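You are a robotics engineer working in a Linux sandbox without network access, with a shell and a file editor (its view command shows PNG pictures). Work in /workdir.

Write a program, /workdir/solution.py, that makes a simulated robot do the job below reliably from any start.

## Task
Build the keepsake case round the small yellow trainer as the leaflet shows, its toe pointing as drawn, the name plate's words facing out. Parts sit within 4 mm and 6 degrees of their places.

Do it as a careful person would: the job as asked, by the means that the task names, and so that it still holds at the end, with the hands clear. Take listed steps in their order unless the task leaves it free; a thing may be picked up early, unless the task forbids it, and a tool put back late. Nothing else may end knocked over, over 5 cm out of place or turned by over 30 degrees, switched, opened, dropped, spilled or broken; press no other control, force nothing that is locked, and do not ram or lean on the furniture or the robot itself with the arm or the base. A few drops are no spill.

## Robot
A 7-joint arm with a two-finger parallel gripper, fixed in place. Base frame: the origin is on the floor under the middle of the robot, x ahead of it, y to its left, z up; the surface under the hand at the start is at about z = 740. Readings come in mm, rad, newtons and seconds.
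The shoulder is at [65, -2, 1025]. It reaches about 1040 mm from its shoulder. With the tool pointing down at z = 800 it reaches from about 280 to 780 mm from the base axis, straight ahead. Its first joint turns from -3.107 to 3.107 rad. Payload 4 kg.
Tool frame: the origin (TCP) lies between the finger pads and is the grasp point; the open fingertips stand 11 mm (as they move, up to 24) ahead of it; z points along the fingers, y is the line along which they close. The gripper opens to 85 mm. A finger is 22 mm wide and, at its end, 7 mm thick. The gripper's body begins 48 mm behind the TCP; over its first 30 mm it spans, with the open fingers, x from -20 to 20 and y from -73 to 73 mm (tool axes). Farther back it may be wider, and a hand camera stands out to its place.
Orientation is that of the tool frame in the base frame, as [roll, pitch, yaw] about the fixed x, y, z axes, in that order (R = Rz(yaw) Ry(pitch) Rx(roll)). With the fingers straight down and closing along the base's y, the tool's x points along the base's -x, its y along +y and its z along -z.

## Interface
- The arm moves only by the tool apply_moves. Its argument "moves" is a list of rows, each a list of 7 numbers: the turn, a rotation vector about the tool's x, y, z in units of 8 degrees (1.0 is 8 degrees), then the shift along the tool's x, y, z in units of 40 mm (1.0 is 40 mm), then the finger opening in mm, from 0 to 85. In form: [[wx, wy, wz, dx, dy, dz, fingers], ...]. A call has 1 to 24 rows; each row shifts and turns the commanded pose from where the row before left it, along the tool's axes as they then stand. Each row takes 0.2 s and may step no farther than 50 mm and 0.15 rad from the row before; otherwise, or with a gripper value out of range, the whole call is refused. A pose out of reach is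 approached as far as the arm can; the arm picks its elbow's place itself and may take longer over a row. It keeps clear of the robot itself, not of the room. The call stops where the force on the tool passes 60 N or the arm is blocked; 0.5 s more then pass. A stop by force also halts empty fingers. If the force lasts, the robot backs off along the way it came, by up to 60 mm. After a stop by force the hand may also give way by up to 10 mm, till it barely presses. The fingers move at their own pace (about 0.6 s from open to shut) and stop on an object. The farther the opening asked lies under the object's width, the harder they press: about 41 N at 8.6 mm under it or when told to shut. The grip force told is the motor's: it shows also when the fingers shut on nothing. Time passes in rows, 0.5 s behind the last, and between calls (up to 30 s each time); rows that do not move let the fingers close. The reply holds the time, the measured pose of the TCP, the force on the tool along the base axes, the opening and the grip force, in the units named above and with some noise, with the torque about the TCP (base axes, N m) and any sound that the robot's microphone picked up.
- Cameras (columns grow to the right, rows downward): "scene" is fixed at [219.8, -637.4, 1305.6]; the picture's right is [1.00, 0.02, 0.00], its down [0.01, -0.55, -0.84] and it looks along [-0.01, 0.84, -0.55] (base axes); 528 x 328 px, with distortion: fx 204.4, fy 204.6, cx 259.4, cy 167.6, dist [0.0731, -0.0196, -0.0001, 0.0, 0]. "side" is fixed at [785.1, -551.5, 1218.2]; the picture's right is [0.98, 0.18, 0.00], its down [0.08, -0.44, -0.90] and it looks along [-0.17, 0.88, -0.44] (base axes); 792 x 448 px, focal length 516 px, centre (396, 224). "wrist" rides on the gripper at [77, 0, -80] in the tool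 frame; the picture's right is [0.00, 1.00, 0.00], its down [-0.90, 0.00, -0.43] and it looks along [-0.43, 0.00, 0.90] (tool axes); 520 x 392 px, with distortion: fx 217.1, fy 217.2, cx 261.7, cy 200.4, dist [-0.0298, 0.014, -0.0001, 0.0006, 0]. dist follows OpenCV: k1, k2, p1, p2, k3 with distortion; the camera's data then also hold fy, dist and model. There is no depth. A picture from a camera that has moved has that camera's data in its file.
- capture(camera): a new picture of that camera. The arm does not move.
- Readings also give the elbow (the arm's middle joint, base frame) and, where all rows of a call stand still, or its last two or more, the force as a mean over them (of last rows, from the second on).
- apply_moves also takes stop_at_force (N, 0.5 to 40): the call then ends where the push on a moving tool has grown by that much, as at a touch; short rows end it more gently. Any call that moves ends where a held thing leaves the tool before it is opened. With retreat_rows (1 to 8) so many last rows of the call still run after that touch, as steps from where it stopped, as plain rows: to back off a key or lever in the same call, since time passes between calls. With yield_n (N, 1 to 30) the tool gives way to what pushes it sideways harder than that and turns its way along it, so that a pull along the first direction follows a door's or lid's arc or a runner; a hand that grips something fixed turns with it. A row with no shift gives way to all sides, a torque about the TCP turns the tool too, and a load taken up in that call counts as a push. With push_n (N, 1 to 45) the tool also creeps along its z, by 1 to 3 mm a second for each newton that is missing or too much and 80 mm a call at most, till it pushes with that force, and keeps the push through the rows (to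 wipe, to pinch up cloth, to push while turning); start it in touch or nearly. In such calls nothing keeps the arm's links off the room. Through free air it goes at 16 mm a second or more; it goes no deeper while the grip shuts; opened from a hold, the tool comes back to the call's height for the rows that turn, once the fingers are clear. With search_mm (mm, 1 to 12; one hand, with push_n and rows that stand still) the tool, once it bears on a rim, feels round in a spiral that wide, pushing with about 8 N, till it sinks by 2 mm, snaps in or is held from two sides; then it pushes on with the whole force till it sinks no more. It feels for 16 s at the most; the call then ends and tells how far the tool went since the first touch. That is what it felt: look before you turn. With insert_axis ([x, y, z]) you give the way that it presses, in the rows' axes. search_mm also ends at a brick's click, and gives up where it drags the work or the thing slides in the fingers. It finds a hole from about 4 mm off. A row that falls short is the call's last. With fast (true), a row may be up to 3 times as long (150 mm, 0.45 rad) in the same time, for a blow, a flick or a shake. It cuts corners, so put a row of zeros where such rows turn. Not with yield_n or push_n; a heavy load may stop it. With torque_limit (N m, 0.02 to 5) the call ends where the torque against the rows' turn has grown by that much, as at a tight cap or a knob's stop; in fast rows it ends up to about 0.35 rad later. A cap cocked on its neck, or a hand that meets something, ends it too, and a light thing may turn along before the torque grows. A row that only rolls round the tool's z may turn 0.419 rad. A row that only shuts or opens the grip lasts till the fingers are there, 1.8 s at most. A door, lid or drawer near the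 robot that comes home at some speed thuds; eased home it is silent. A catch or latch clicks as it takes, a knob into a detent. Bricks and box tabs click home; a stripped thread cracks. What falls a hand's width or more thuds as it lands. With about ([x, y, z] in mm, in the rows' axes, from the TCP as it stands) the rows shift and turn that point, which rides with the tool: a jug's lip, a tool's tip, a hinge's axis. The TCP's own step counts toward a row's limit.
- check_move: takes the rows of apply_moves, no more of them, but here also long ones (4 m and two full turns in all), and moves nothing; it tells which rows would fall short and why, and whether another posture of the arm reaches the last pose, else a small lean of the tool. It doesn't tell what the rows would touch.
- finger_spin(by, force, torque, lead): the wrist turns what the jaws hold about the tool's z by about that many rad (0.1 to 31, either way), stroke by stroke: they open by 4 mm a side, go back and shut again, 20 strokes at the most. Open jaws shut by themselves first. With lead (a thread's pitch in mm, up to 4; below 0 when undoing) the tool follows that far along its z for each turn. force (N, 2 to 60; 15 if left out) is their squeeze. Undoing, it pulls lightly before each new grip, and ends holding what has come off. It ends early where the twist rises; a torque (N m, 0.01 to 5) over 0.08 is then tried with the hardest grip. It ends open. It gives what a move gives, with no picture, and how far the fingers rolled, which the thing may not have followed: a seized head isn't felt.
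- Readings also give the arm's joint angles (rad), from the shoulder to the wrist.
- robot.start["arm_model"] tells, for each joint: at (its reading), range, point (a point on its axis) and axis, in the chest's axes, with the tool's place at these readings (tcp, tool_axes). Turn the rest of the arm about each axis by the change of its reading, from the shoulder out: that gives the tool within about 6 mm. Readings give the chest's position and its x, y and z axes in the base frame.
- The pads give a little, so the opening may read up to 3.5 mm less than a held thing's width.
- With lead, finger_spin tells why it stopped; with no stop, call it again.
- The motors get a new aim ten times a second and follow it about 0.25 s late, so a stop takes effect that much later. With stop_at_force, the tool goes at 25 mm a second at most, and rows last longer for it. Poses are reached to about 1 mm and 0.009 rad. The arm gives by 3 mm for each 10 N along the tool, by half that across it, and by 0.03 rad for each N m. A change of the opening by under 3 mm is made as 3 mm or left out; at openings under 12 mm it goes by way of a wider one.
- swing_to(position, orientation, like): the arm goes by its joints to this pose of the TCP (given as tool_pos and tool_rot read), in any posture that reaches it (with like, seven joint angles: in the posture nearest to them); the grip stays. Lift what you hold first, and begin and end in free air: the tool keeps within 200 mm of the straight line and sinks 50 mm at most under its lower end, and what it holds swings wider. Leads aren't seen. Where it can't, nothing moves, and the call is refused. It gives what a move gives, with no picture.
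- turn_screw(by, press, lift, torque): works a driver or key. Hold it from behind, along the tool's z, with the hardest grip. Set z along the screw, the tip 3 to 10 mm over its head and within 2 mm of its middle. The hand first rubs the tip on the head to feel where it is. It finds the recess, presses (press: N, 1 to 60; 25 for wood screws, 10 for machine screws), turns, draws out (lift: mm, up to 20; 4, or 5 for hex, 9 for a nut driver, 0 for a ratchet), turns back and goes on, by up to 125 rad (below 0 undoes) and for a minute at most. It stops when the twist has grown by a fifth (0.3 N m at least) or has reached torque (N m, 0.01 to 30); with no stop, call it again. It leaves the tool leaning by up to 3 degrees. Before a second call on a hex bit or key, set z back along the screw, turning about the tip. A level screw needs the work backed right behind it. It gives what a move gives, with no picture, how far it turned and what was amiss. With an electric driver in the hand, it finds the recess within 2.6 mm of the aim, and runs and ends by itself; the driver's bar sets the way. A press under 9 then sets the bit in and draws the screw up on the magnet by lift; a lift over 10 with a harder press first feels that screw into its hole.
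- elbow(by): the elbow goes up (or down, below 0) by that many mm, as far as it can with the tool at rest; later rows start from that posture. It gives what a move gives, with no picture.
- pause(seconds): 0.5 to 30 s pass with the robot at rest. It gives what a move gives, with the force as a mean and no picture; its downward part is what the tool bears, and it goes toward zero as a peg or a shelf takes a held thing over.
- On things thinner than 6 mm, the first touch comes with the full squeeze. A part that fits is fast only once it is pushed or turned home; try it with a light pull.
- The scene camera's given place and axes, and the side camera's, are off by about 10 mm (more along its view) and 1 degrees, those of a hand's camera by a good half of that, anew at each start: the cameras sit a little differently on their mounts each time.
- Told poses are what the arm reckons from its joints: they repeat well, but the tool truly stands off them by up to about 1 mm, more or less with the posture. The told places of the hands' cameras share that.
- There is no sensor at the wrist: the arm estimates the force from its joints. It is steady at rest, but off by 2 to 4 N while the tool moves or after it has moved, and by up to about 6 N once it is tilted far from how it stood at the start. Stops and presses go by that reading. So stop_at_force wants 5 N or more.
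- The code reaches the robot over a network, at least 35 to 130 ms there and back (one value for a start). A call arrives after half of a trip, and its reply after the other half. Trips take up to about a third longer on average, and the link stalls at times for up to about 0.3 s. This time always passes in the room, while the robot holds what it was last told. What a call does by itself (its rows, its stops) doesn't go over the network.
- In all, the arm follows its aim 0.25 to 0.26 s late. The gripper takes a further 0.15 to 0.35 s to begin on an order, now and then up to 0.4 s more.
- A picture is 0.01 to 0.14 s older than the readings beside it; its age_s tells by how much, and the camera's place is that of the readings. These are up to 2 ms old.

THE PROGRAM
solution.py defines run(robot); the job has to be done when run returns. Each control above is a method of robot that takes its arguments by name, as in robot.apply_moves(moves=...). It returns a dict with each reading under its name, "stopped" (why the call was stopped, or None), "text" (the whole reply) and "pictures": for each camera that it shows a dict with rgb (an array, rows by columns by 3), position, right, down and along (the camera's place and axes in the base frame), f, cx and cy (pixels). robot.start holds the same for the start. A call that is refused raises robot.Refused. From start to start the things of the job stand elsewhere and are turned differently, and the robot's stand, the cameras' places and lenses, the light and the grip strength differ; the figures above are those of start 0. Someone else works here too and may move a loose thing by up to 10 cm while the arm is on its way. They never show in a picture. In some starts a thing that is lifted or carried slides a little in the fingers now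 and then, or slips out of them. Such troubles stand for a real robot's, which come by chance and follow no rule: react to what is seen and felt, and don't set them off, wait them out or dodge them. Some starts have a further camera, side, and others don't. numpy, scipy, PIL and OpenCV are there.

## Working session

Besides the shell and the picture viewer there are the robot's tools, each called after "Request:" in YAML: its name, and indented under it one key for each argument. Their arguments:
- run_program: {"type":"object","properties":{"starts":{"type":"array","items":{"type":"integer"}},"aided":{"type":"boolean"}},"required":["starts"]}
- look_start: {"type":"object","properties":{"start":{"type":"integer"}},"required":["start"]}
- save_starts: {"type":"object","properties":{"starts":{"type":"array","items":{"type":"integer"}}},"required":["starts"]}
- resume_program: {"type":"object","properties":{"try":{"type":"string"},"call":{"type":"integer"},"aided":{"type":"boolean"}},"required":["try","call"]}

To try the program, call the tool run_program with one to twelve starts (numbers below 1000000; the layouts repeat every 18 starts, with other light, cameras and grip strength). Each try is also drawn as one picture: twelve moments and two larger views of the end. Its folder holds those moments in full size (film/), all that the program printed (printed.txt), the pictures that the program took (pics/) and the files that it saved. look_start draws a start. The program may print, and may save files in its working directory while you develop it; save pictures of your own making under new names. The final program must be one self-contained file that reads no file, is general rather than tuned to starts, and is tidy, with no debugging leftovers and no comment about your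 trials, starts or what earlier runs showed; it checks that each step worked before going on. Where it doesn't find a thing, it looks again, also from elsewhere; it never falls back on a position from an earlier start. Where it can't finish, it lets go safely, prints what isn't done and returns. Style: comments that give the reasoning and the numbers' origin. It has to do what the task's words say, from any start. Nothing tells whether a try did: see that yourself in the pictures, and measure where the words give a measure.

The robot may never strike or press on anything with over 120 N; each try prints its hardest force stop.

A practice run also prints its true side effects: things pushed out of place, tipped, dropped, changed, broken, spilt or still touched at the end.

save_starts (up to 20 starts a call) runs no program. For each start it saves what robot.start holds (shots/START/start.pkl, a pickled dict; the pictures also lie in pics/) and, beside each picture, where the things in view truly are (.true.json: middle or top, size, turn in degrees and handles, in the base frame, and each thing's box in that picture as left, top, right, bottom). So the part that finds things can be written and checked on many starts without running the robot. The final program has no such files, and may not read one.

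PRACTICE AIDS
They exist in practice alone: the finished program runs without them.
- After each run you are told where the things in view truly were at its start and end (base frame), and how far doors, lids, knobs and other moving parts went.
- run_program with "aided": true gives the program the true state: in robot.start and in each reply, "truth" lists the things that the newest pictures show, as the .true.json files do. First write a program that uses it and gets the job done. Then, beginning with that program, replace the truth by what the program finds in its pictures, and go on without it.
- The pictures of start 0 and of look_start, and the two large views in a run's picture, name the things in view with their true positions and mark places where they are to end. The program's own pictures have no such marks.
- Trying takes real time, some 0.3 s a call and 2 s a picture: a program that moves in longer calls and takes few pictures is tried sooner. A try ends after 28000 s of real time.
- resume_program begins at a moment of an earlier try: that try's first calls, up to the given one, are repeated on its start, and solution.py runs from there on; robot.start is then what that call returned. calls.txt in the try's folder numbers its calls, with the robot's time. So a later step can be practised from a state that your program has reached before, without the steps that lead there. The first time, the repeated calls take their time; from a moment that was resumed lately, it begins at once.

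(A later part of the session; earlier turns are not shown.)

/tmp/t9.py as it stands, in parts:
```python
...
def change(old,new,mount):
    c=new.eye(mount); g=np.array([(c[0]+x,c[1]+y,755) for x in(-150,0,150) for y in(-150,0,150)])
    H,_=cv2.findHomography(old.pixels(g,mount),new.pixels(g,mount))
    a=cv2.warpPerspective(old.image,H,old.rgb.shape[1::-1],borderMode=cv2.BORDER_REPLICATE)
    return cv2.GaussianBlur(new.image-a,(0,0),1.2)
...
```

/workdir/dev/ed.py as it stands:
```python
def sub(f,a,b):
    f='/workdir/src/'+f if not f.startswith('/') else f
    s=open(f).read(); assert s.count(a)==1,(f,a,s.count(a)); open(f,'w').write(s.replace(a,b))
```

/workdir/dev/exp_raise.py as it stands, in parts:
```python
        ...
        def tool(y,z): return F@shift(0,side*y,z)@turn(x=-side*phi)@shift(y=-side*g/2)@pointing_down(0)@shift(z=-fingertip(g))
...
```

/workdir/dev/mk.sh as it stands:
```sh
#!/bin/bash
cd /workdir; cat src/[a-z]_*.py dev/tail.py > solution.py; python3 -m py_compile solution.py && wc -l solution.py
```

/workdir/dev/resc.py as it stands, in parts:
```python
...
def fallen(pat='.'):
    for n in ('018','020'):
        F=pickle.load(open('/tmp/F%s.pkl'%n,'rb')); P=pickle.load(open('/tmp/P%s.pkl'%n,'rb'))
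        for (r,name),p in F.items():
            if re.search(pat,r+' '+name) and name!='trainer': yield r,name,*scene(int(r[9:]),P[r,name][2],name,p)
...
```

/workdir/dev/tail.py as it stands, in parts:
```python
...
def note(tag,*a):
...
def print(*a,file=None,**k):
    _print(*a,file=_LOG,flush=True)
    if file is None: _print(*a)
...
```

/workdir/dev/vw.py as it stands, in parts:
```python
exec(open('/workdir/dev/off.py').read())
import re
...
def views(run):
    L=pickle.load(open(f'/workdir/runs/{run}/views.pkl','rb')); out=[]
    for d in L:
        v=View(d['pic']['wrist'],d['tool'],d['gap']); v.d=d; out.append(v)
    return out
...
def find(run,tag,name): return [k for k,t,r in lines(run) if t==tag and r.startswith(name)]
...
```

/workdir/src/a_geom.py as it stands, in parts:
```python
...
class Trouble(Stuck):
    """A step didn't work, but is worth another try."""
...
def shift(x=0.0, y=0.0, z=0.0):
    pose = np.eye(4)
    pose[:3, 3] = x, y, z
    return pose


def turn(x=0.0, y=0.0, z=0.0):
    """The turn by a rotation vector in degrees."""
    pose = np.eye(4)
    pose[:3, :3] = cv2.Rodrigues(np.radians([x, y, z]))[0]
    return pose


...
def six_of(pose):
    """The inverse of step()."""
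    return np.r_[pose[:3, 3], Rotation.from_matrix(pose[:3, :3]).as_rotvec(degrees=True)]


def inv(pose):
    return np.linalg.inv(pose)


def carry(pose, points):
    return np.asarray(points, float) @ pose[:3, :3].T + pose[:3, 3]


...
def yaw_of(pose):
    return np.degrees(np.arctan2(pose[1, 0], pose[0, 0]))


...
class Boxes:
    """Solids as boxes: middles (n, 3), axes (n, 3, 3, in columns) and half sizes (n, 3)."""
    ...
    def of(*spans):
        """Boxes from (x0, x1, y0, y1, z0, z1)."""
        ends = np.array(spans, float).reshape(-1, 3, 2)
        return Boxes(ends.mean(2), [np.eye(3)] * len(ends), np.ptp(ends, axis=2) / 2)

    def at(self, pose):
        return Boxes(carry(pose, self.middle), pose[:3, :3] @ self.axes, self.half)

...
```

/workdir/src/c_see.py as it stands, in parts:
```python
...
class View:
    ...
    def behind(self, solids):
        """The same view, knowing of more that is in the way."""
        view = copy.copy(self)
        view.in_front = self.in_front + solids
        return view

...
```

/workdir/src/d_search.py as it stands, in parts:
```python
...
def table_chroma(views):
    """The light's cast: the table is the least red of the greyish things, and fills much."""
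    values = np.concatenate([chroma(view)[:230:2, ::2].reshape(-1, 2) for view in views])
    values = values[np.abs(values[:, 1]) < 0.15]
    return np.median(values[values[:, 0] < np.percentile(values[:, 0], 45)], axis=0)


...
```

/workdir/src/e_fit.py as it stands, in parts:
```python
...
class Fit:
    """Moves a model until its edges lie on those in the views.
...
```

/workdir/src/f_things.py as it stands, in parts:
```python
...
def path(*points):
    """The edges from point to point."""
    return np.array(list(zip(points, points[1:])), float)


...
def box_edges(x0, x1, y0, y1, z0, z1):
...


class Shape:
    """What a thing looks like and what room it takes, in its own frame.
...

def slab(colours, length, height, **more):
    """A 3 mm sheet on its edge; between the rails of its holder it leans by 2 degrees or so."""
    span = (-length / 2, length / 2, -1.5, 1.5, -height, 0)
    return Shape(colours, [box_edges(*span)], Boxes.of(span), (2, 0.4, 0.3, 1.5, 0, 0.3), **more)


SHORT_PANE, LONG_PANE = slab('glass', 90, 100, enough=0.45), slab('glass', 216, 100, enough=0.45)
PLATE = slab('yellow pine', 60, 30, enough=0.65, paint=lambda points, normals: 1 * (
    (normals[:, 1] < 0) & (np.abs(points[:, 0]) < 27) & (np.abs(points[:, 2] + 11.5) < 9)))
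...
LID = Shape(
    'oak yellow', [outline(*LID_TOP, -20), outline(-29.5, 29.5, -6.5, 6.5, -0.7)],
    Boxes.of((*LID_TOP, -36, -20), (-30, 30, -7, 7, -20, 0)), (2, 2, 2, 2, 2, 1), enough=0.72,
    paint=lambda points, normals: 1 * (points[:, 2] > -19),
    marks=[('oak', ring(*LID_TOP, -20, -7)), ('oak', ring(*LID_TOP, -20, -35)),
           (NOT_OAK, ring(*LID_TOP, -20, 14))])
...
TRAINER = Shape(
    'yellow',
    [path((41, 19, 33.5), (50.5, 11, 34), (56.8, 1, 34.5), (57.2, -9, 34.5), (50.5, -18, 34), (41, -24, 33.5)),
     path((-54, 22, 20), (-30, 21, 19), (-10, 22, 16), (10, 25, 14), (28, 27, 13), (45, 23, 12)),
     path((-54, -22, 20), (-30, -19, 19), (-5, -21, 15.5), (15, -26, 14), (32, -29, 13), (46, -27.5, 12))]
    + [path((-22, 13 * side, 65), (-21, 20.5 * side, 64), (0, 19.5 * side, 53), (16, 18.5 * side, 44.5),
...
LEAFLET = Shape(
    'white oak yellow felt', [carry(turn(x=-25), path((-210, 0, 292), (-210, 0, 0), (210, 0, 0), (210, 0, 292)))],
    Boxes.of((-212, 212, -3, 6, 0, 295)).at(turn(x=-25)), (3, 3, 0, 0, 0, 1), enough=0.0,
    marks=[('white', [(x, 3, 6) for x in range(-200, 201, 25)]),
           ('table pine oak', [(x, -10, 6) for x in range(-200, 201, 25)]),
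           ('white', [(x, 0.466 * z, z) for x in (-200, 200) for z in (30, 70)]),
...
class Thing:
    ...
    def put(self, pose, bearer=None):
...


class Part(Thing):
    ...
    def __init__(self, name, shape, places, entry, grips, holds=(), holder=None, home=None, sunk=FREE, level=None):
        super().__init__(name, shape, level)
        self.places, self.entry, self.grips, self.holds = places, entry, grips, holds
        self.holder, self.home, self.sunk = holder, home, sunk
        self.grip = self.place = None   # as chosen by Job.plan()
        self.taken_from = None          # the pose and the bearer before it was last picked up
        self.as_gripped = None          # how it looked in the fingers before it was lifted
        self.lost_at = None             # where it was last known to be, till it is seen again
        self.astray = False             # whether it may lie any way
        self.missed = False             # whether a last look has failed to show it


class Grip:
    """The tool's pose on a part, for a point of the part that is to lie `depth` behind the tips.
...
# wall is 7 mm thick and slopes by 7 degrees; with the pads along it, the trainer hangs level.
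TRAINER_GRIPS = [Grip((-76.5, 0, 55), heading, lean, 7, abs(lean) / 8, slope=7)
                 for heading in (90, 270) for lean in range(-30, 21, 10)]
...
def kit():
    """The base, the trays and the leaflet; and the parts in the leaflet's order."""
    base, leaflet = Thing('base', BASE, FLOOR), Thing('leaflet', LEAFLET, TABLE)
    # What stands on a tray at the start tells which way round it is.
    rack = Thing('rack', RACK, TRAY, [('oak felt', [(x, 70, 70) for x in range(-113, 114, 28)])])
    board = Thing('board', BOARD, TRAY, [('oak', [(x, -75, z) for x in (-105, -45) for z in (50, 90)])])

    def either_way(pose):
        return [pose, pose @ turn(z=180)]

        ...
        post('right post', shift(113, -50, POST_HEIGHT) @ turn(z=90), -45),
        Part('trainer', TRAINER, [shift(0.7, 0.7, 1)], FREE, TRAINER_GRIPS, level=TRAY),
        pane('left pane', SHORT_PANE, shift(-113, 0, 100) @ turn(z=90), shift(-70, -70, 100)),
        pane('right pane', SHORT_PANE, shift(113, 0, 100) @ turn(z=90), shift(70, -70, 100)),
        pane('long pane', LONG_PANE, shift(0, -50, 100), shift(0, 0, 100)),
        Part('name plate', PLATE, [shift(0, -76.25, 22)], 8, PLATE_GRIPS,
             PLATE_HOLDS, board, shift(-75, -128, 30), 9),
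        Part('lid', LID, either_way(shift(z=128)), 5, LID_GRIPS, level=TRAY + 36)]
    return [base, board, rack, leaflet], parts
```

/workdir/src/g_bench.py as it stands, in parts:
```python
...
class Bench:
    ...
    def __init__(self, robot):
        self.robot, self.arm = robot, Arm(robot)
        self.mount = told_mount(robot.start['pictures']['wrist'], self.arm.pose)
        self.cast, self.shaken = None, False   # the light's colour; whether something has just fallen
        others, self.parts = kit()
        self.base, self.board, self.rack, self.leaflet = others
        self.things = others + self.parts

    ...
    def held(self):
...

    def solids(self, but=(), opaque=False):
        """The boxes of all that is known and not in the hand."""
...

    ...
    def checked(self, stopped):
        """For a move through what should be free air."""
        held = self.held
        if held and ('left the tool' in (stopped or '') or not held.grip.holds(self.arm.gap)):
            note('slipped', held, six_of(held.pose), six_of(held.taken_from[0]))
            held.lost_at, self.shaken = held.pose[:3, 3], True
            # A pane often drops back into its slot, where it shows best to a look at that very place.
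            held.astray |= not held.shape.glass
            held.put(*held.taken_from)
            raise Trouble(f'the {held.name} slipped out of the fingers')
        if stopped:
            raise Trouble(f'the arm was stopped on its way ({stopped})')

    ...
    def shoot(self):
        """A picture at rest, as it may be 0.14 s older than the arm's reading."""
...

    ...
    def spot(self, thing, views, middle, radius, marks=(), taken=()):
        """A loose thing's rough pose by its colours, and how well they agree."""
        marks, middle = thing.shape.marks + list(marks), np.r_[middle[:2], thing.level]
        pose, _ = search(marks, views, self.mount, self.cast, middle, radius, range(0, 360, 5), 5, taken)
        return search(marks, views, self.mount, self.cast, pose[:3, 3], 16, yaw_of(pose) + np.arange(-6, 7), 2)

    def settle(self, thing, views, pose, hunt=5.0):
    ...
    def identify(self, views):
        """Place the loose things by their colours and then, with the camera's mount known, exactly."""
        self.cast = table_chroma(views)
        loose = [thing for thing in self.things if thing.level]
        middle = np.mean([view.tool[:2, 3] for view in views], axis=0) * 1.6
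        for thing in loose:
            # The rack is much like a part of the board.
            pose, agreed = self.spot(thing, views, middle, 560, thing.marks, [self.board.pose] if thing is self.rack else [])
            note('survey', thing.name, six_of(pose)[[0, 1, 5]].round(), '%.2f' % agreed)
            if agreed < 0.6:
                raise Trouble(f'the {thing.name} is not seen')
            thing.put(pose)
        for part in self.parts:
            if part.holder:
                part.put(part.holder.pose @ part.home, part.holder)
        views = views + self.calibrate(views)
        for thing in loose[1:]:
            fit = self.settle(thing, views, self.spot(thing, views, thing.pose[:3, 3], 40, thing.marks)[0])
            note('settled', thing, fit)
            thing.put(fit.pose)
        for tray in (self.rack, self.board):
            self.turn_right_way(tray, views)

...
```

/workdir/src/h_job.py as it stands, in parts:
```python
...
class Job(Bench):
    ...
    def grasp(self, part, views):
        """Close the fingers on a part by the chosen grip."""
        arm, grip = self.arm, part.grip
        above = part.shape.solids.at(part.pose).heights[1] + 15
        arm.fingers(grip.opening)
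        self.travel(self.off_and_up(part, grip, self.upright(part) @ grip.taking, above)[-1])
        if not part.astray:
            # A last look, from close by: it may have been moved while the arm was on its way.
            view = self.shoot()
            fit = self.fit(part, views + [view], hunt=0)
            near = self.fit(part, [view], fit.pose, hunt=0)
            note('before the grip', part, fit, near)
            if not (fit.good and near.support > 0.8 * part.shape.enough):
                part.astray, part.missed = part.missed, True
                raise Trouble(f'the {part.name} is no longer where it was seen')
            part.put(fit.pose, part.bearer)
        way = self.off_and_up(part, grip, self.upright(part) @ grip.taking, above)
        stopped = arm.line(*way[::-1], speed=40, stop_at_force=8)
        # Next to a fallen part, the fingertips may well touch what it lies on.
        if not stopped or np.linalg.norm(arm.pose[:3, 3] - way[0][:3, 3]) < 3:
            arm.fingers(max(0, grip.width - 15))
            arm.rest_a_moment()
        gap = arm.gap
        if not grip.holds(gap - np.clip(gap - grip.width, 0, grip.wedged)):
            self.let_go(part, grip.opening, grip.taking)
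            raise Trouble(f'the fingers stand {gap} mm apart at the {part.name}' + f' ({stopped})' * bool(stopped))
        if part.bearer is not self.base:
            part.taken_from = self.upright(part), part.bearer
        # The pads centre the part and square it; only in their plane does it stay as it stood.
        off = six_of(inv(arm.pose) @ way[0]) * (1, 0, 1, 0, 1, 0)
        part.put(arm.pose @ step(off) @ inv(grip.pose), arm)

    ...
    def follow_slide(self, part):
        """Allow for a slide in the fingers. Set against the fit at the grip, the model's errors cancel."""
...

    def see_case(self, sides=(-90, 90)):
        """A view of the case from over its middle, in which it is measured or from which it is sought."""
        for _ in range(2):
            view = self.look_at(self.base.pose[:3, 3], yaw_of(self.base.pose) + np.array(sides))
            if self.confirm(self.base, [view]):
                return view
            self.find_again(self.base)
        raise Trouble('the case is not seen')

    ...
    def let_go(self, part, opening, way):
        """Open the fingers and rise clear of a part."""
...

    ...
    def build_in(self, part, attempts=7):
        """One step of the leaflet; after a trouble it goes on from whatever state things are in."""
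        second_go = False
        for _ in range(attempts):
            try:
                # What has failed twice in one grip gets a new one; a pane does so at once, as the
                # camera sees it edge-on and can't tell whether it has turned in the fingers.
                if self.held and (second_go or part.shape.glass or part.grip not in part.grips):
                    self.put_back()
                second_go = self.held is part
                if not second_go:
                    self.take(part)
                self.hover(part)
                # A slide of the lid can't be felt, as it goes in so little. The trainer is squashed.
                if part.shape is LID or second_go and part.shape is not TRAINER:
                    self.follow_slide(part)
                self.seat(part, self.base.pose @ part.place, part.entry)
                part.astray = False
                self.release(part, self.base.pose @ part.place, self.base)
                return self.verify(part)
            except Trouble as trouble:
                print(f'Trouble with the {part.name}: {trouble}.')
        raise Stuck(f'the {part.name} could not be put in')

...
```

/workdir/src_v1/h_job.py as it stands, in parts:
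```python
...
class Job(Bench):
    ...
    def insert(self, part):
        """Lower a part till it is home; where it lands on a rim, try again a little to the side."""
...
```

```bash
cd /workdir; cp -r src src_v6; cat > /tmp/e.py <<'E'
import sys; sys.path.insert(0,'/workdir/dev')
from ed import sub
sub('g_bench.py','''        loose = [thing for thing in self.things if thing.level]
        middle = np.mean([view.tool[:2, 3] for view in views], axis=0) * 1.6
        for thing in loose:
            # The rack is much like a part of the board.
            pose, agreed = self.spot(thing, views, middle, 560, thing.marks, [self.board.pose] if thing is self.rack else [])
            note('survey', thing.name, six_of(pose)[[0, 1, 5]].round(), '%.2f' % agreed)
            if agreed < 0.6:
                raise Trouble(f'the {thing.name} is not seen')
            thing.put(pose)
''','''        loose = [thing for thing in self.things if thing.level]
        middle = np.mean([view.tool[:2, 3] for view in views], axis=0) * 1.6
        for thing in loose:
            # The leaflet's drawings have the kit's colours, and the rack is much like a part of the board.
            pose, agreed = self.spot(thing, [view.behind(self.solids(but=loose[1:])) for view in views]
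                                     if thing is not self.leaflet else views,
                                     middle, 560, thing.marks, [self.board.pose] if thing is self.rack else [])
            note('survey', thing.name, six_of(pose)[[0, 1, 5]].round(), '%.2f' % agreed)
            if agreed < 0.6:
                raise Trouble(f'the {thing.name} is not seen')
            thing.put(pose)
''') if 0 else None
E
cat > /tmp/a.py <<'E'
exec(open('/workdir/dev/vw.py').read())
import sys
runs=[r for r in sorted(os.listdir('/workdir/runs')) if r[:3] in('016','022','023') and os.path.exists(f'/workdir/runs/{r}/views.pkl')]
class B(Bench):
    def __init__(s): pass
for run in runs[int(sys.argv[1])::2]:
    V=views(run); b=B(); b.mount=V[0].d['mount']; vs=V[:4]; b.cast=table_chroma(vs)
    T=V[find(run,'located','back wall')[0]].d['things']
    o,p=kit(); th={t.name:t for t in o+p}
    middle=np.mean([v.tool[:2,3] for v in vs],0)*1.6
    out=''; taken={}
    for n in('leaflet','base','board','rack','trainer','lid'):
        pose,a=b.spot(th[n],vs,middle,560,th[n].marks,[taken['board']] if n=='rack' else [])
        taken[n]=pose
        out+=' | %s %.2f %3.0f %3.0f'%(n[:3],a,np.linalg.norm(pose[:2,3]-T[n][:2,3]),abs((yaw_of(pose)-yaw_of(T[n])+90)%180-90))
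        if n=='leaflet': vs=[v.behind(LEAFLET.solids.at(pose)) for v in vs]
    print(run[2:],out,flush=True)
E
(timeout 500 python3 /tmp/a.py 0 > /tmp/o0 &  timeout 500 python3 /tmp/a.py 1 > /tmp/o1; wait); cat /tmp/o0 /tmp/o1
```

```text
6_start36  | lea 0.92   3   1 | bas 0.78   5   1 | boa 0.89   4   0 | rac 0.92   5   0 | tra 0.80   4   4 | lid 0.99   4   2
6_start38  | lea 0.93   4   1 | bas 0.77   6   1 | boa 0.91   5   0 | rac 0.91   2   0 | tra 0.79   6   7 | lid 0.97   8   1
6_start40  | lea 0.99  12   0 | bas 0.76   8   0 | boa 0.85  11   2 | rac 0.86  11   1 | tra 0.76   7  11 | lid 0.95  19   1
6_start42  | lea 0.92  14   0 | bas 0.71   6   0 | boa 0.82   7   1 | rac 0.86   7   1 | tra 0.78  12   3 | lid 0.91  22   2
6_start44  | lea 0.84  15   1 | bas 0.84  17   0 | boa 0.86  20   1 | rac 0.88  16   0 | tra 0.81  27   0 | lid 0.96  24   1
6_start46  | lea 0.96   1   0 | bas 0.83   5   1 | boa 0.92   6   0 | rac 0.89   6   1 | tra 0.80   6   1 | lid 0.96   5   2
2_start49  | lea 0.94   1   0 | bas 0.79   4   0 | boa 0.90   2   1 | rac 0.89   6   0 | tra 0.80   3   1 | lid 0.95   6   1
2_start52  | lea 0.94  20   0 | bas 0.78   9   0 | boa 0.89  15   0 | rac 0.88  11   0 | tra 0.81  20   1 | lid 0.98  35   2
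2_start54  | lea 0.86  15   2 | bas 0.75  13   1 | boa 0.87  13   1 | rac 0.89  11   1 | tra 0.81  11   7 | lid 0.98   7   0
2_start56  | lea 0.96   5   0 | bas 0.77   8   2 | boa 0.88   7   0 | rac 0.91   2   0 | tra 0.80   9   8 | lid 0.97   8   0
2_start58  | lea 0.98   1   0 | bas 0.81   5   0 | boa 0.87   6   0 | rac 0.88   7   1 | tra 0.78   8   9 | lid 0.98   8   1
3_start50  | lea 0.84   9   2 | bas 0.79  11   1 | boa 0.85   9   2 | rac 0.87   9   1 | tra 0.82  15   1 | lid 0.98  14   1
3_start55  | lea 0.92  10   0 | bas 0.78   4   0 | boa 0.88   1   0 | rac 0.89   5   0 | tra 0.87   6   0 | lid 0.98   5   2
3_start61  | lea 0.96   8   1 | bas 0.79   3   0 | boa 0.85   6   1 | rac 0.91   4   1 | tra 0.78   3   8 | lid 0.97   5   0
3_start64  | lea 0.95  17   0 | bas 0.80   9   1 | boa 0.90  10   1 | rac 0.88  13   3 | tra 0.75  16   3 | lid 0.95  13   2
3_start66  | lea 1.00   5   0 | bas 0.85   4   1 | boa 0.93   4   0 | rac 0.90   3   1 | tra 0.81   4   4 | lid 0.98   6   1
6_start37  | lea 0.97  14   1 | bas 0.83   5   1 | boa 0.92   4   0 | rac 0.92   4   1 | tra 0.84   2  10 | lid 1.00   2   1
6_start39  | lea 0.94  11   0 | bas 0.74   4   1 | boa 0.86   7   0 | rac 0.88   5   0 | tra 0.84   8  15 | lid 0.96   8   3
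6_start41  | lea 0.89  13   0 | bas 0.73   7   1 | boa 0.88   6   0 | rac 0.88  13   1 | tra 0.77   7   9 | lid 0.97   7   2
6_start43  | lea 0.90   7   1 | bas 0.76   4   0 | boa 0.82   1   1 | rac 0.92   4   0 | tra 0.80   2   3 | lid 0.98   3   1
6_start45  | lea 0.94   4   0 | bas 0.86   2   0 | boa 0.93   4   1 | rac 0.91   2   1 | tra 0.84   7   8 | lid 0.99   5   0
6_start47  | lea 1.00  10   0 | bas 0.91   1   0 | boa 0.93   6   1 | rac 0.92   3   0 | tra 0.88   2   1 | lid 0.97  15   1
2_start51  | lea 0.93  10   0 | bas 0.84  10   0 | boa 0.86  12   1 | rac 0.90   4   0 | tra 0.80  10   0 | lid 0.99  10   1
2_start53  | lea 0.98  11   0 | bas 0.85   7   0 | boa 0.88  12   0 | rac 0.91   7   0 | tra 0.88  11   0 | lid 0.97  17   1
2_start55  | lea 0.91  10   1 | bas 0.77   4   0 | boa 0.88   1   0 | rac 0.89   6   0 | tra 0.86   8   5 | lid 0.98   5   2
2_start57  | lea 0.96   3   1 | bas 0.84   4   0 | boa 0.89   6   0 | rac 0.90   1   0 | tra 0.84   9  14 | lid 0.98  11   1
2_start59  | lea 0.98   7   0 | bas 0.79   1   1 | boa 0.91   3   0 | rac 0.88   5   1 | tra 0.77   6   1 | lid 0.98   7   1
3_start54  | lea 0.85  17   2 | bas 0.76  12   1 | boa 0.87  13   1 | rac 0.89   9   1 | tra 0.82  12   6 | lid 0.98   7   1
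3_start60  | lea 0.94  11   0 | bas 0.73   7   0 | boa 0.84  13   1 | rac 0.90   7   1 | tra 0.81   7   1 | lid 0.92  26   3
3_start63  | lea 0.97   7   0 | bas 0.83   5   0 | boa 0.91  10   0 | rac 0.91   4   0 | tra 0.83   6  14 | lid 0.98  16   1
3_start65  | lea 0.98  11   1 | bas 0.87   3   1 | boa 0.93   7   1 | rac 0.93   7   0 | tra 0.88   6   1 | lid 0.97  17   1
3_start67  | lea 0.80  16   0 | bas 0.72  10   0 | boa 0.79  28   1 | rac 0.87   9   1 | tra 0.73  15   1 | lid 0.86  18   4
```

```bash
cd /workdir; cat > /tmp/e.py <<'E'
import sys; sys.path.insert(0,'/workdir/dev')
from ed import sub
sub('f_things.py','''    """The base, the trays and the leaflet; and the parts in the leaflet's order."""''','''    """The leaflet, the base and the trays; and the parts in the leaflet's order."""''')
sub('f_things.py','return [base, board, rack, leaflet], parts','return [leaflet, base, board, rack], parts')
sub('g_bench.py','self.base, self.board, self.rack, self.leaflet = others','self.leaflet, self.base, self.board, self.rack = others')
sub('g_bench.py','''        marks, middle = thing.shape.marks + list(marks), np.r_[middle[:2], thing.level]
''','''        marks, middle = thing.shape.marks + list(marks), np.r_[middle[:2], thing.level]
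        if thing is not self.leaflet:   # whose drawings have the colours of the kit
            views = [view.behind(LEAFLET.solids.at(self.leaflet.pose)) for view in views]
''')
sub('g_bench.py','''        for thing in loose[1:]:
            fit = self.settle''','''        loose.remove(self.base)
        for thing in loose:
            fit = self.settle''')
sub('f_things.py','''def slab(colours, length, height, **more):
    """A 3 mm sheet on its edge; between the rails of its holder it leans by 2 degrees or so."""
    span = (-length / 2, length / 2, -1.5, 1.5, -height, 0)
    return Shape(colours, [box_edges(*span)], Boxes.of(span), (2, 0.4, 0.3, 1.5, 0, 0.3), **more)


SHORT_PANE, LONG_PANE = slab('glass', 90, 100, enough=0.45), slab('glass', 216, 100, enough=0.45)
PLATE = slab('yellow pine', 60, 30, enough=0.65''','''def slab(colours, length, height, lean, **more):
    """A 3 mm sheet on its edge, which has play between the rails of its holder and so may lean."""
    span = (-length / 2, length / 2, -1.5, 1.5, -height, 0)
    return Shape(colours, [box_edges(*span)], Boxes.of(span), (2, 0.4, 0.3, lean, 0, 0.3), **more)


SHORT_PANE, LONG_PANE = (slab('glass', length, 100, 1.5, enough=0.45) for length in (90, 216))
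PLATE = slab('yellow pine', 60, 30, 3, enough=0.65''')
sub('f_things.py','''        self.missed = False             # whether a last look has failed to show it
''','''        self.doubtful = False           # whether it has been dropped or missed before

    def miss(self):
        """It wasn't where it seemed to be. Once, it may have been moved; twice, it has fallen."""
        self.astray, self.doubtful = self.astray or self.doubtful, True
''')
sub('g_bench.py','''            held.astray |= not held.shape.glass
''','''            held.astray, held.doubtful = held.astray or not held.shape.glass, True
''')
sub('h_job.py','''            fit = self.fit(part, views + [view], hunt=0)
''','''            fit = self.fit(part, views + [view], hunt=2)
''')
sub('h_job.py','''                part.astray, part.missed = part.missed, True
''','''                part.miss()
''')
sub('h_job.py','''            self.let_go(part, grip.opening, grip.taking)
            raise''','''            self.let_go(part, grip.opening, grip.taking)
            part.miss()
            raise''')
sub('h_job.py','''    def see_case(self''','''    def follow_turn(self, trainer):
        """Allow for the pinch on its round heel having turned the trainer, as it does by up to 4 degrees."""
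        view, heel = self.shoot(), trainer.pose @ shift(*HEEL)
        # Meanwhile it is squashed by 10 to 20 % between the fingers, and bulges by 2 %.
        squashes = [inv(trainer.local) @ np.diag([1.02, length, 1.02, 1]) @ trainer.local
                    for length in np.arange(0.8, 0.93, 0.02)]
        fit = max((Fit(carry(squash, TRAINER.edges), TRAINER.solids, trainer.pose, self.solids(opaque=True), [view],
                       self.mount, heel, (2, 0.7, 0.7, 0.5, 0.7, 2), hunt=3) for squash in squashes),
                  key=lambda fit: fit.support)
        if fit.support > TRAINER.enough:
            trainer.put(heel @ turn(z=fit.change[5]) @ inv(heel) @ trainer.pose, self.arm)
        note('in hand', trainer, fit)

    def see_case(self''')
sub('h_job.py','''                # A slide of the lid can't be felt, as it goes in so little. The trainer is squashed.
                if part.shape is LID or second_go and part.shape is not TRAINER:
                    self.follow_slide(part)''','''                if part.shape is TRAINER:
                    self.follow_turn(part)
                elif second_go or part.shape is LID:   # which goes in too little for a slide to be felt
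                    self.follow_slide(part)''')
sub('f_things.py','''TRAINER_GRIPS = [Grip((-76.5, 0, 55), heading''','''HEEL = (-76.5, 0, 55)
TRAINER_GRIPS = [Grip(HEEL, heading''')
E
python3 /tmp/e.py; bash dev/mk.sh; cat runs/*/log.txt | grep "TRUTH NEW" | grep -E "leaflet|rack|board" | cut -c1-150 | head -30
```

```text
2020 solution.py
```

```bash
cd /workdir; grep -H "found again" runs/*/log.txt runs/*/printed.txt 2>/dev/null | sed -e 's/{sup \([0-9.]*\).*/ \1/' | awk -F: '{print $1,$3}' | sed -e 's|runs/||' -e 's|/[a-z]*.txt||' | sort -u | tr '\n' ';' | cut -c1-3000; echo; grep -H "TRUTH NEW" runs/*/printed.txt | grep -E "leaflet|rack|board" | cut -c1-150 | head
```

```text
012_start1  base  0.90;013_start11  trainer  0.68;013_start11  trainer  0.78;013_start11  trainer  0.91;013_start11  trainer  0.92;013_start11  trainer  0.93;013_start12  rack  1.00;013_start4  rack  1.00;013_start5  lid  0.80;013_start6  trainer  0.87;013_start6  trainer  0.88;013_start6  trainer  0.89;013_start6  trainer  0.91;013_start7  rack  0.99;013_start7  rack  1.00;013_start9  base  0.61;013_start9  trainer  0.60;013_start9  trainer  0.91;014_start21  base  0.81;014_start21  base  0.82;014_start21  base  0.83;014_start21  base  0.84;014_start25  base  0.19;014_start25  base  0.21;014_start25  base  0.24;014_start25  base  0.25;014_start25  base  0.26;014_start25  base  0.29;014_start25  base  0.30;014_start25  base  0.98;014_start28  trainer  0.86;014_start31  rack  1.00;014_start32  board  0.93;014_start32  board  0.94;014_start32  board  0.95;014_start32  board  0.97;014_start33  base  0.14;014_start33  base  0.15;014_start33  base  0.18;014_start33  base  0.20;014_start33  base  0.21;014_start33  base  0.30;014_start33  base  0.35;014_start33  base  0.66;014_start33  base  0.74;014_start34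  board  1.00;015_start2  board  0.97;015_start2  board  0.98;015_start2  board  0.99;015_start20  lid  0.93;016_start36  board  0.98;016_start36  board  0.99;016_start36  board  1.00;016_start42  trainer  0.94;016_start43  rack  1.00;016_start45  rack  1.00;016_start46  board  0.98;016_start46  board  0.99;016_start46  board  1.00;017_start22  trainer  0.92;018_start13  lid  0.93;020_start10  trainer  0.88;020_start13  trainer  0.88;021_start1  board  0.99;021_start10  board  0.97;021_start10  board  0.98;021_start10  board  0.99;021_start10  board  1.00;021_start5  board  0.98;021_start5  board  0.99;022_start49  lid  0.88;022_start50  rack  0.11;022_start50  rack  0.13;022_start50  rack  0.27;022_start54  board  0.99;022_start54  rack  0.99;022_start54  rack  1.00;022_start54  trainer  0.83;022_start55  base  0.93;022_start55  base  0.94;022_start55  base  0.95;022_start55  trainer  0.90;022_start58  base  0.89;023_start54  trainer  0.73;023_start60  rack  1.00;023_start63  trainer  0.87;023_start67  lid  0.87;
```

Request:
run_program:
  starts: [68,69,70,71,72,73,74,75,76,77,78,79]

```text
start 68: the program ran to its end; ended at 633 s after 317 calls; force stops 0; side effects: none; picture: runs/024_start68/film.png
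truly, at the start (base frame, mm): oak case base middle [487.0, 189.0, 750.0], turned 40.0 degrees; case back wall middle [250.0, 453.0, 809.0], turned 42.0 degrees; grooved post middle [565.0, 8.0, 809.0], turned -49.0 degrees; grooved post middle [605.0, -37.0, 809.0], turned -49.0 degrees; small yellow trainer middle [684.0, 71.0, 785.0], turned 41.0 degrees; short pane middle [290.0, 303.0, 799.0], turned 42.0 degrees; short pane middle [394.0, 397.0, 799.0], turned 42.0 degrees; long pane middle [295.0, 402.0, 799.0], turned 42.0 degrees; name plate middle [546.0, -50.0, 764.0], turned -49.0 degrees; oak case lid middle [783.0, -80.0, 767.0], turned -149.0 degrees; pane rack middle [297.0, 401.0, 753.0], turned -48.0 degrees; leaflet middle [725.0, 351.0, 873.0], turned -45.0 degrees
truly, at the end (base frame, mm): oak case base middle [486.0, 189.0, 750.0], turned 40.0 degrees; case back wall middle [447.0, 235.0, 804.0], turned 40.0 degrees; grooved post middle [425.0, 86.0, 804.0], turned 40.0 degrees; grooved post middle [598.0, 231.0, 804.0], turned 130.0 degrees; small yellow trainer middle [480.0, 196.0, 797.0], turned 40.0 degrees; short pane middle [393.0, 124.0, 810.0], turned -50.0 degrees; short pane middle [566.0, 269.0, 810.0], turned -50.0 degrees; long pane middle [512.0, 158.0, 810.0], turned 40.0 degrees; name plate middle [528.0, 139.0, 767.0], turned 40.0 degrees; oak case lid middle [480.0, 197.0, 870.0], turned -140.0 degrees; pane rack middle [297.0, 401.0, 753.0], turned -48.0 degrees; leaflet middle [725.0, 351.0, 873.0], turned -45.0 degrees; case lid board middle [691.0, -21.0, 752.0], turned -49.0 degrees
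The case is built.
cpu 37

start 69: the program ran to its end; ended at 621 s after 307 calls; force stops 0; side effects: none; picture: runs/024_start69/film.png
truly, at the start (base frame, mm): oak case base middle [413.0, 326.0, 750.0], turned -114.0 degrees; case back wall middle [165.0, 571.0, 809.0], turned 51.0 degrees; grooved post middle [481.0, 155.0, 809.0], turned -45.0 degrees; grooved post middle [524.0, 113.0, 809.0], turned -45.0 degrees; small yellow trainer middle [595.0, 225.0, 785.0], turned 45.0 degrees; short pane middle [229.0, 430.0, 799.0], turned 51.0 degrees; short pane middle [317.0, 539.0, 799.0], turned 51.0 degrees; long pane middle [218.0, 528.0, 799.0], turned 51.0 degrees; name plate middle [465.0, 97.0, 764.0], turned -45.0 degrees; oak case lid middle [690.0, 57.0, 767.0], turned -120.0 degrees; pane rack middle [220.0, 527.0, 753.0], turned -39.0 degrees
truly, at the end (base frame, mm): oak case base middle [413.0, 326.0, 750.0], turned -114.0 degrees; case back wall middle [469.0, 302.0, 804.0], turned -114.0 degrees; grooved post middle [424.0, 446.0, 804.0], turned -114.0 degrees; grooved post middle [331.0, 239.0, 804.0], turned -24.0 degrees; small yellow trainer middle [424.0, 322.0, 797.0], turned -114.0 degrees; short pane middle [469.0, 425.0, 810.0], turned -24.0 degrees; short pane middle [378.0, 219.0, 810.0], turned -24.0 degrees; long pane middle [378.0, 342.0, 810.0], turned 66.0 degrees; name plate middle [354.0, 353.0, 767.0], turned -114.0 degrees; oak case lid middle [423.0, 322.0, 870.0], turned -114.0 degrees; pane rack middle [220.0, 527.0, 753.0], turned -39.0 degrees; leaflet middle [639.0, 537.0, 873.0], turned -37.0 degrees; case lid board middle [609.0, 134.0, 752.0], turned -45.0 degrees
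The case is built.
cpu 38

start 70: the program ran to its end; ended at 612 s after 323 calls; force stops 0; side effects: none; picture: runs/024_start70/film.png
truly, at the start (base frame, mm): oak case base middle [526.0, 241.0, 750.0], turned -101.0 degrees; case back wall middle [306.0, 513.0, 809.0], turned 54.0 degrees; grooved post middle [634.0, 83.0, 809.0], turned -45.0 degrees; grooved post middle [677.0, 40.0, 809.0], turned -45.0 degrees; small yellow trainer middle [748.0, 153.0, 785.0], turned 45.0 degrees; short pane middle [377.0, 376.0, 799.0], turned 54.0 degrees; short pane middle [459.0, 490.0, 799.0], turned 54.0 degrees; long pane middle [361.0, 474.0, 799.0], turned 54.0 degrees; name plate middle [618.0, 24.0, 764.0], turned -45.0 degrees; oak case lid middle [890.0, -6.0, 767.0], turned 151.0 degrees; case lid board middle [762.0, 62.0, 752.0], turned -45.0 degrees
truly, at the end (base frame, mm): oak case base middle [526.0, 241.0, 750.0], turned -101.0 degrees; case back wall middle [586.0, 230.0, 804.0], turned -101.0 degrees; grooved post middle [508.0, 359.0, 804.0], turned -101.0 degrees; grooved post middle [466.0, 137.0, 804.0], turned -11.0 degrees; small yellow trainer middle [536.0, 240.0, 797.0], turned -101.0 degrees; short pane middle [557.0, 350.0, 810.0], turned -10.0 degrees; short pane middle [515.0, 128.0, 810.0], turned -11.0 degrees; long pane middle [488.0, 249.0, 810.0], turned 79.0 degrees; name plate middle [461.0, 253.0, 767.0], turned -101.0 degrees; oak case lid middle [537.0, 238.0, 870.0], turned -100.0 degrees; pane rack middle [362.0, 472.0, 753.0], turned -36.0 degrees; leaflet middle [756.0, 476.0, 873.0], turned -44.0 degrees; case lid board middle [762.0, 62.0, 752.0], turned -45.0 degrees
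SLID lid
The case is built.
cpu 37

start 71: the program ran to its end; ended at 619 s after 304 calls; force stops 0; side effects: none; picture: runs/024_start71/film.png
truly, at the start (base frame, mm): oak case base middle [425.0, 230.0, 750.0], turned -138.0 degrees; case back wall middle [226.0, 471.0, 809.0], turned 39.0 degrees; grooved post middle [566.0, 23.0, 809.0], turned -50.0 degrees; grooved post middle [605.0, -23.0, 809.0], turned -50.0 degrees; small yellow trainer middle [685.0, 83.0, 785.0], turned 40.0 degrees; short pane middle [259.0, 320.0, 799.0], turned 39.0 degrees; short pane middle [367.0, 408.0, 799.0], turned 39.0 degrees; long pane middle [269.0, 418.0, 799.0], turned 39.0 degrees; name plate middle [545.0, -34.0, 764.0], turned -50.0 degrees; oak case lid middle [758.0, -118.0, 767.0], turned 46.0 degrees; pane rack middle [270.0, 417.0, 753.0], turned -51.0 degrees; leaflet middle [686.0, 423.0, 873.0], turned -42.0 degrees
truly, at the end (base frame, mm): oak case base middle [425.0, 231.0, 750.0], turned -138.0 degrees; case back wall middle [465.0, 185.0, 804.0], turned -138.0 degrees; grooved post middle [484.0, 335.0, 805.0], turned -138.0 degrees; grooved post middle [314.0, 185.0, 804.0], turned -49.0 degrees; small yellow trainer middle [432.0, 223.0, 797.0], turned -138.0 degrees; short pane middle [517.0, 298.0, 810.0], turned -48.0 degrees; short pane middle [348.0, 147.0, 810.0], turned -48.0 degrees; long pane middle [399.0, 259.0, 810.0], turned 42.0 degrees; name plate middle [381.0, 279.0, 767.0], turned -138.0 degrees; oak case lid middle [431.0, 221.0, 870.0], turned 42.0 degrees; pane rack middle [270.0, 417.0, 753.0], turned -51.0 degrees; leaflet middle [686.0, 423.0, 873.0], turned -42.0 degrees; case lid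 board middle [691.0, -9.0, 752.0], turned -50.0 degrees
The case is built.
cpu 37

start 72: the program ran to its end; ended at 673 s after 332 calls; force stops 0; side effects: none; picture: runs/024_start72/film.png
truly, at the start (base frame, mm): oak case base middle [534.0, 333.0, 750.0], turned -147.0 degrees; case back wall middle [300.0, 584.0, 809.0], turned 48.0 degrees; grooved post middle [664.0, 127.0, 809.0], turned -46.0 degrees; grooved post middle [706.0, 84.0, 809.0], turned -46.0 degrees; small yellow trainer middle [780.0, 195.0, 785.0], turned 44.0 degrees; short pane middle [356.0, 440.0, 799.0], turned 48.0 degrees; short pane middle [449.0, 544.0, 799.0], turned 48.0 degrees; long pane middle [350.0, 539.0, 799.0], turned 48.0 degrees; name plate middle [647.0, 69.0, 764.0], turned -46.0 degrees; oak case lid middle [804.0, 0.0, 766.0], turned -135.0 degrees; pane rack middle [352.0, 538.0, 753.0], turned -42.0 degrees
truly, at the end (base frame, mm): oak case base middle [534.0, 331.0, 750.0], turned -165.0 degrees; case back wall middle [549.0, 273.0, 804.0], turned -165.0 degrees; grooved post middle [633.0, 398.0, 804.0], turned -166.0 degrees; grooved post middle [414.0, 341.0, 804.0], turned -75.0 degrees; small yellow trainer middle [538.0, 321.0, 797.0], turned -164.0 degrees; short pane middle [646.0, 350.0, 810.0], turned 105.0 degrees; short pane middle [427.0, 293.0, 810.0], turned 105.0 degrees; long pane middle [523.0, 370.0, 810.0], turned 15.0 degrees; name plate middle [517.0, 395.0, 767.0], turned -165.0 degrees; oak case lid middle [537.0, 322.0, 870.0], turned -165.0 degrees; leaflet middle [822.0, 495.0, 873.0], turned -35.0 degrees; pane rack middle [352.0, 538.0, 753.0], turned -42.0 degrees; case lid board middle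 [791.0, 104.0, 752.0], turned -46.0 degrees
The case is built.
cpu 38

start 73: the program ran to its end; ended at 596 s after 316 calls; force stops 0; side effects: none; picture: runs/024_start73/film.png
truly, at the start (base frame, mm): oak case base middle [448.0, 219.0, 750.0], turned 22.0 degrees; case back wall middle [228.0, 447.0, 809.0], turned 49.0 degrees; grooved post middle [543.0, -5.0, 809.0], turned -37.0 degrees; grooved post middle [591.0, -41.0, 809.0], turned -37.0 degrees; small yellow trainer middle [646.0, 81.0, 785.0], turned 53.0 degrees; short pane middle [286.0, 303.0, 799.0], turned 49.0 degrees; short pane middle [378.0, 408.0, 799.0], turned 49.0 degrees; long pane middle [279.0, 402.0, 799.0], turned 49.0 degrees; name plate middle [535.0, -65.0, 764.0], turned -37.0 degrees; oak case lid middle [805.0, -52.0, 767.0], turned 11.0 degrees; pane rack middle [281.0, 400.0, 753.0], turned -41.0 degrees; leaflet middle [665.0, 410.0, 873.0], turned -47.0 degrees
truly, at the end (base frame, mm): oak case base middle [448.0, 219.0, 750.0], turned 22.0 degrees; case back wall middle [425.0, 275.0, 804.0], turned 22.0 degrees; grooved post middle [358.0, 140.0, 804.0], turned 22.0 degrees; grooved post middle [567.0, 225.0, 804.0], turned 112.0 degrees; small yellow trainer middle [444.0, 229.0, 797.0], turned 22.0 degrees; short pane middle [339.0, 186.0, 810.0], turned 112.0 degrees; short pane middle [549.0, 271.0, 810.0], turned 112.0 degrees; long pane middle [462.0, 182.0, 810.0], turned 22.0 degrees; name plate middle [472.0, 158.0, 767.0], turned 22.0 degrees; oak case lid middle [443.0, 228.0, 870.0], turned 22.0 degrees; leaflet middle [665.0, 410.0, 873.0], turned -47.0 degrees; pane rack middle [281.0, 401.0, 753.0], turned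 -41.0 degrees; case lid board middle [672.0, -8.0, 752.0], turned -37.0 degrees
The case is built.
cpu 37

start 74: the program ran to its end; ended at 683 s after 339 calls; force stops 0; side effects: none; picture: runs/024_start74/film.png
truly, at the start (base frame, mm): oak case base middle [589.0, 336.0, 750.0], turned 56.0 degrees; case back wall middle [369.0, 552.0, 809.0], turned 41.0 degrees; grooved post middle [669.0, 122.0, 809.0], turned -46.0 degrees; grooved post middle [710.0, 78.0, 809.0], turned -46.0 degrees; small yellow trainer middle [784.0, 189.0, 785.0], turned 44.0 degrees; short pane middle [405.0, 402.0, 799.0], turned 41.0 degrees; short pane middle [512.0, 493.0, 799.0], turned 41.0 degrees; long pane middle [413.0, 501.0, 799.0], turned 41.0 degrees; name plate middle [651.0, 64.0, 764.0], turned -46.0 degrees; oak case lid middle [915.0, 26.0, 767.0], turned 82.0 degrees; pane rack middle [414.0, 499.0, 753.0], turned -49.0 degrees
truly, at the end (base frame, mm): oak case base middle [563.0, 301.0, 750.0], turned 71.0 degrees; case back wall middle [506.0, 321.0, 804.0], turned 71.0 degrees; grooved post middle [563.0, 182.0, 804.0], turned 71.0 degrees; grooved post middle [637.0, 396.0, 804.0], turned 161.0 degrees; small yellow trainer middle [553.0, 305.0, 797.0], turned 71.0 degrees; short pane middle [516.0, 198.0, 810.0], turned -19.0 degrees; short pane middle [589.0, 412.0, 810.0], turned -19.0 degrees; long pane middle [599.0, 288.0, 810.0], turned 71.0 degrees; name plate middle [625.0, 281.0, 767.0], turned 71.0 degrees; oak case lid middle [552.0, 305.0, 870.0], turned 71.0 degrees; pane rack middle [414.0, 499.0, 753.0], turned -49.0 degrees; leaflet middle [766.0, 529.0, 873.0], turned -45.0 degrees; case lid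 board middle [795.0, 97.0, 752.0], turned -46.0 degrees
The case is built.
cpu 42

start 75: the program ran to its end; ended at 1076 s after 521 calls; force stops 0; side effects: none; picture: runs/024_start75/film.png
truly, at the start (base frame, mm): oak case base middle [609.0, 335.0, 750.0], turned -133.0 degrees; case back wall middle [354.0, 511.0, 809.0], turned 58.0 degrees; grooved post middle [687.0, 67.0, 809.0], turned -36.0 degrees; grooved post middle [736.0, 32.0, 809.0], turned -36.0 degrees; small yellow trainer middle [789.0, 154.0, 785.0], turned 54.0 degrees; short pane middle [435.0, 379.0, 799.0], turned 58.0 degrees; short pane middle [509.0, 498.0, 799.0], turned 58.0 degrees; long pane middle [412.0, 475.0, 799.0], turned 58.0 degrees; name plate middle [680.0, 7.0, 764.0], turned -36.0 degrees; oak case lid middle [915.0, 2.0, 767.0], turned -156.0 degrees; pane rack middle [414.0, 474.0, 753.0], turned -32.0 degrees
truly, at the end (base frame, mm): oak case base middle [587.0, 323.0, 750.0], turned -115.0 degrees; case back wall middle [642.0, 298.0, 804.0], turned -115.0 degrees; grooved post middle [599.0, 442.0, 804.0], turned -115.0 degrees; grooved post middle [504.0, 237.0, 804.0], turned -25.0 degrees; small yellow trainer middle [597.0, 319.0, 797.0], turned -115.0 degrees; short pane middle [645.0, 421.0, 810.0], turned -25.0 degrees; short pane middle [549.0, 216.0, 810.0], turned -25.0 degrees; long pane middle [551.0, 340.0, 810.0], turned 65.0 degrees; name plate middle [528.0, 351.0, 767.0], turned -115.0 degrees; oak case lid middle [597.0, 320.0, 870.0], turned -115.0 degrees; pane rack middle [414.0, 474.0, 753.0], turned -32.0 degrees; leaflet middle [873.0, 459.0, 873.0], turned -50.0 degrees; case lid board middle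 [816.0, 67.0, 752.0], turned -36.0 degrees
slipped left post
Trouble with the left post: the left post slipped out of the fingers.
Trouble with the right post: the right post does not go in.
SLID right post
slipped name plate
Trouble with the name plate: the name plate slipped out of the fingers.
The case is built.
cpu 101

start 76: the program ran to its end; ended at 673 s after 306 calls; force stops 0; side effects: none; picture: runs/024_start76/film.png
truly, at the start (base frame, mm): oak case base middle [568.0, 385.0, 750.0], turned 44.0 degrees; case back wall middle [358.0, 606.0, 809.0], turned 42.0 degrees; grooved post middle [643.0, 194.0, 809.0], turned -38.0 degrees; grooved post middle [690.0, 158.0, 809.0], turned -38.0 degrees; small yellow trainer middle [747.0, 278.0, 785.0], turned 52.0 degrees; short pane middle [399.0, 457.0, 799.0], turned 42.0 degrees; short pane middle [503.0, 551.0, 799.0], turned 42.0 degrees; long pane middle [404.0, 556.0, 799.0], turned 42.0 degrees; name plate middle [634.0, 134.0, 764.0], turned -38.0 degrees; oak case lid middle [822.0, 73.0, 765.0], turned -138.0 degrees
truly, at the end (base frame, mm): oak case base middle [534.0, 358.0, 750.0], turned 21.0 degrees; case back wall middle [513.0, 413.0, 805.0], turned 21.0 degrees; grooved post middle [444.0, 280.0, 804.0], turned 21.0 degrees; grooved post middle [654.0, 362.0, 804.0], turned 111.0 degrees; small yellow trainer middle [531.0, 366.0, 797.0], turned 21.0 degrees; short pane middle [426.0, 325.0, 810.0], turned 111.0 degrees; short pane middle [635.0, 408.0, 810.0], turned 111.0 degrees; long pane middle [531.0, 474.0, 783.0], turned 33.0 degrees; name plate middle [634.0, 134.0, 764.0], turned -38.0 degrees; oak case lid middle [822.0, 73.0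, 765.0], turned -138.0 degrees; leaflet middle [758.0, 636.0, 873.0], turned -43.0 degrees; pane rack middle [405.0, 555.0, 753.0], turned -48.0 degrees
slipped long pane
Trouble with the long pane: the long pane slipped out of the fingers.
Stopped: the long pane is not to be found. Not in place: long pane, name plate, lid.
cpu 94

start 77: the program ran to its end; ended at 585 s after 301 calls; force stops 0; side effects: none; picture: runs/024_start77/film.png
truly, at the start (base frame, mm): oak case base middle [474.0, 343.0, 750.0], turned 147.0 degrees; case back wall middle [258.0, 625.0, 809.0], turned 50.0 degrees; grooved post middle [608.0, 188.0, 809.0], turned -42.0 degrees; grooved post middle [652.0, 148.0, 809.0], turned -42.0 degrees; small yellow trainer middle [718.0, 263.0, 785.0], turned 48.0 degrees; short pane middle [318.0, 482.0, 799.0], turned 50.0 degrees; short pane middle [408.0, 589.0, 799.0], turned 50.0 degrees; long pane middle [310.0, 581.0, 799.0], turned 50.0 degrees; name plate middle [594.0, 129.0, 764.0], turned -42.0 degrees; oak case lid middle [806.0, 49.0, 767.0], turned -100.0 degrees; pane rack middle [311.0, 580.0, 753.0], turned -40.0 degrees; case lid board middle [736.0, 173.0, 752.0], turned -42.0 degrees
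truly, at the end (base frame, mm): oak case base middle [474.0, 343.0, 750.0], turned 147.0 degrees; case back wall middle [442.0, 292.0, 804.0], turned 147.0 degrees; grooved post middle [591.0, 316.0, 804.0], turned 147.0 degrees; grooved post middle [401.0, 438.0, 804.0], turned -123.0 degrees; small yellow trainer middle [468.0, 335.0, 797.0], turned 148.0 degrees; short pane middle [564.0, 273.0, 810.0], turned 57.0 degrees; short pane middle [373.0, 395.0, 810.0], turned 58.0 degrees; long pane middle [496.0, 377.0, 810.0], turned -33.0 degrees; name plate middle [510.0, 398.0, 767.0], turned 147.0 degrees; oak case lid middle [469.0, 335.0, 870.0], turned -33.0 degrees; case lid board middle [736.0, 173.0, 752.0], turned -42.0 degrees; pane rack middle [311.0, 580.0, 753.0], turned -40.0 degrees; leaflet middle [707.0, 617.0, 873.0], turned -41.0 degrees
The case is built.
cpu 37

start 78: the program ran to its end; ended at 656 s after 326 calls; force stops 0; side effects: none; picture: runs/024_start78/film.png
truly, at the start (base frame, mm): oak case base middle [563.0, 262.0, 750.0], turned 55.0 degrees; case back wall middle [317.0, 520.0, 809.0], turned 45.0 degrees; grooved post middle [632.0, 79.0, 809.0], turned -45.0 degrees; grooved post middle [674.0, 37.0, 809.0], turned -45.0 degrees; small yellow trainer middle [745.0, 149.0, 785.0], turned 45.0 degrees; short pane middle [367.0, 373.0, 799.0], turned 45.0 degrees; short pane middle [465.0, 473.0, 799.0], turned 45.0 degrees; long pane middle [366.0, 472.0, 799.0], turned 45.0 degrees; name plate middle [615.0, 20.0, 764.0], turned -45.0 degrees; oak case lid middle [837.0, -66.0, 765.0], turned 18.0 degrees
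truly, at the end (base frame, mm): oak case base middle [563.0, 262.0, 750.0], turned 55.0 degrees; case back wall middle [513.0, 297.0, 804.0], turned 55.0 degrees; grooved post middle [530.0, 147.0, 804.0], turned 55.0 degrees; grooved post middle [661.0, 331.0, 805.0], turned 145.0 degrees; small yellow trainer middle [555.0, 269.0, 797.0], turned 54.0 degrees; short pane middle [489.0, 176.0, 810.0], turned -35.0 degrees; short pane middle [620.0, 360.0, 810.0], turned -35.0 degrees; long pane middle [594.0, 239.0, 810.0], turned 55.0 degrees; name plate middle [617.0, 224.0, 767.0], turned 54.0 degrees; oak case lid middle [554.0, 269.0, 870.0], turned 55.0 degrees; pane rack middle [367.0, 471.0, 753.0], turned -45.0 degrees; leaflet middle [715.0, 533.0, 873.0], turned -49.0 degrees; case lid board middle [759.0, 58.0, 752.0], turned -45.0 degrees
The case is built.
cpu 37

start 79: the program ran to its end; ended at 638 s after 320 calls; force stops 0; side effects: none; picture: runs/024_start79/film.png
truly, at the start (base frame, mm): oak case base middle [597.0, 330.0, 750.0], turned -135.0 degrees; case back wall middle [353.0, 561.0, 809.0], turned 44.0 degrees; grooved post middle [650.0, 114.0, 809.0], turned -49.0 degrees; grooved post middle [690.0, 69.0, 809.0], turned -49.0 degrees; small yellow trainer middle [769.0, 176.0, 785.0], turned 41.0 degrees; short pane middle [398.0, 413.0, 799.0], turned 44.0 degrees; short pane middle [499.0, 510.0, 799.0], turned 44.0 degrees; long pane middle [400.0, 512.0, 799.0], turned 44.0 degrees; name plate middle [630.0, 57.0, 764.0], turned -49.0 degrees; oak case lid middle [817.0, 36.0, 767.0], turned 41.0 degrees; pane rack middle [402.0, 511.0, 753.0], turned -46.0 degrees
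truly, at the end (base frame, mm): oak case base middle [596.0, 331.0, 750.0], turned -116.0 degrees; case back wall middle [651.0, 305.0, 804.0], turned -116.0 degrees; grooved post middle [610.0, 450.0, 804.0], turned -116.0 degrees; grooved post middle [512.0, 246.0, 804.0], turned -26.0 degrees; small yellow trainer middle [606.0, 326.0, 797.0], turned -116.0 degrees; short pane middle [656.0, 428.0, 810.0], turned -25.0 degrees; short pane middle [558.0, 225.0, 810.0], turned -25.0 degrees; long pane middle [561.0, 347.0, 810.0], turned 65.0 degrees; name plate middle [537.0, 359.0, 767.0], turned -115.0 degrees; oak case lid middle [606.0, 326.0, 870.0], turned 65.0 degrees; leaflet middle [834.0, 507.0, 873.0], turned -42.0 degrees; pane rack middle [402.0, 511.0, 753.0], turned -46.0 degrees; case lid board middle [776.0, 84.0, 752.0], turned -49.0 degrees
The case is built.
cpu 39
```

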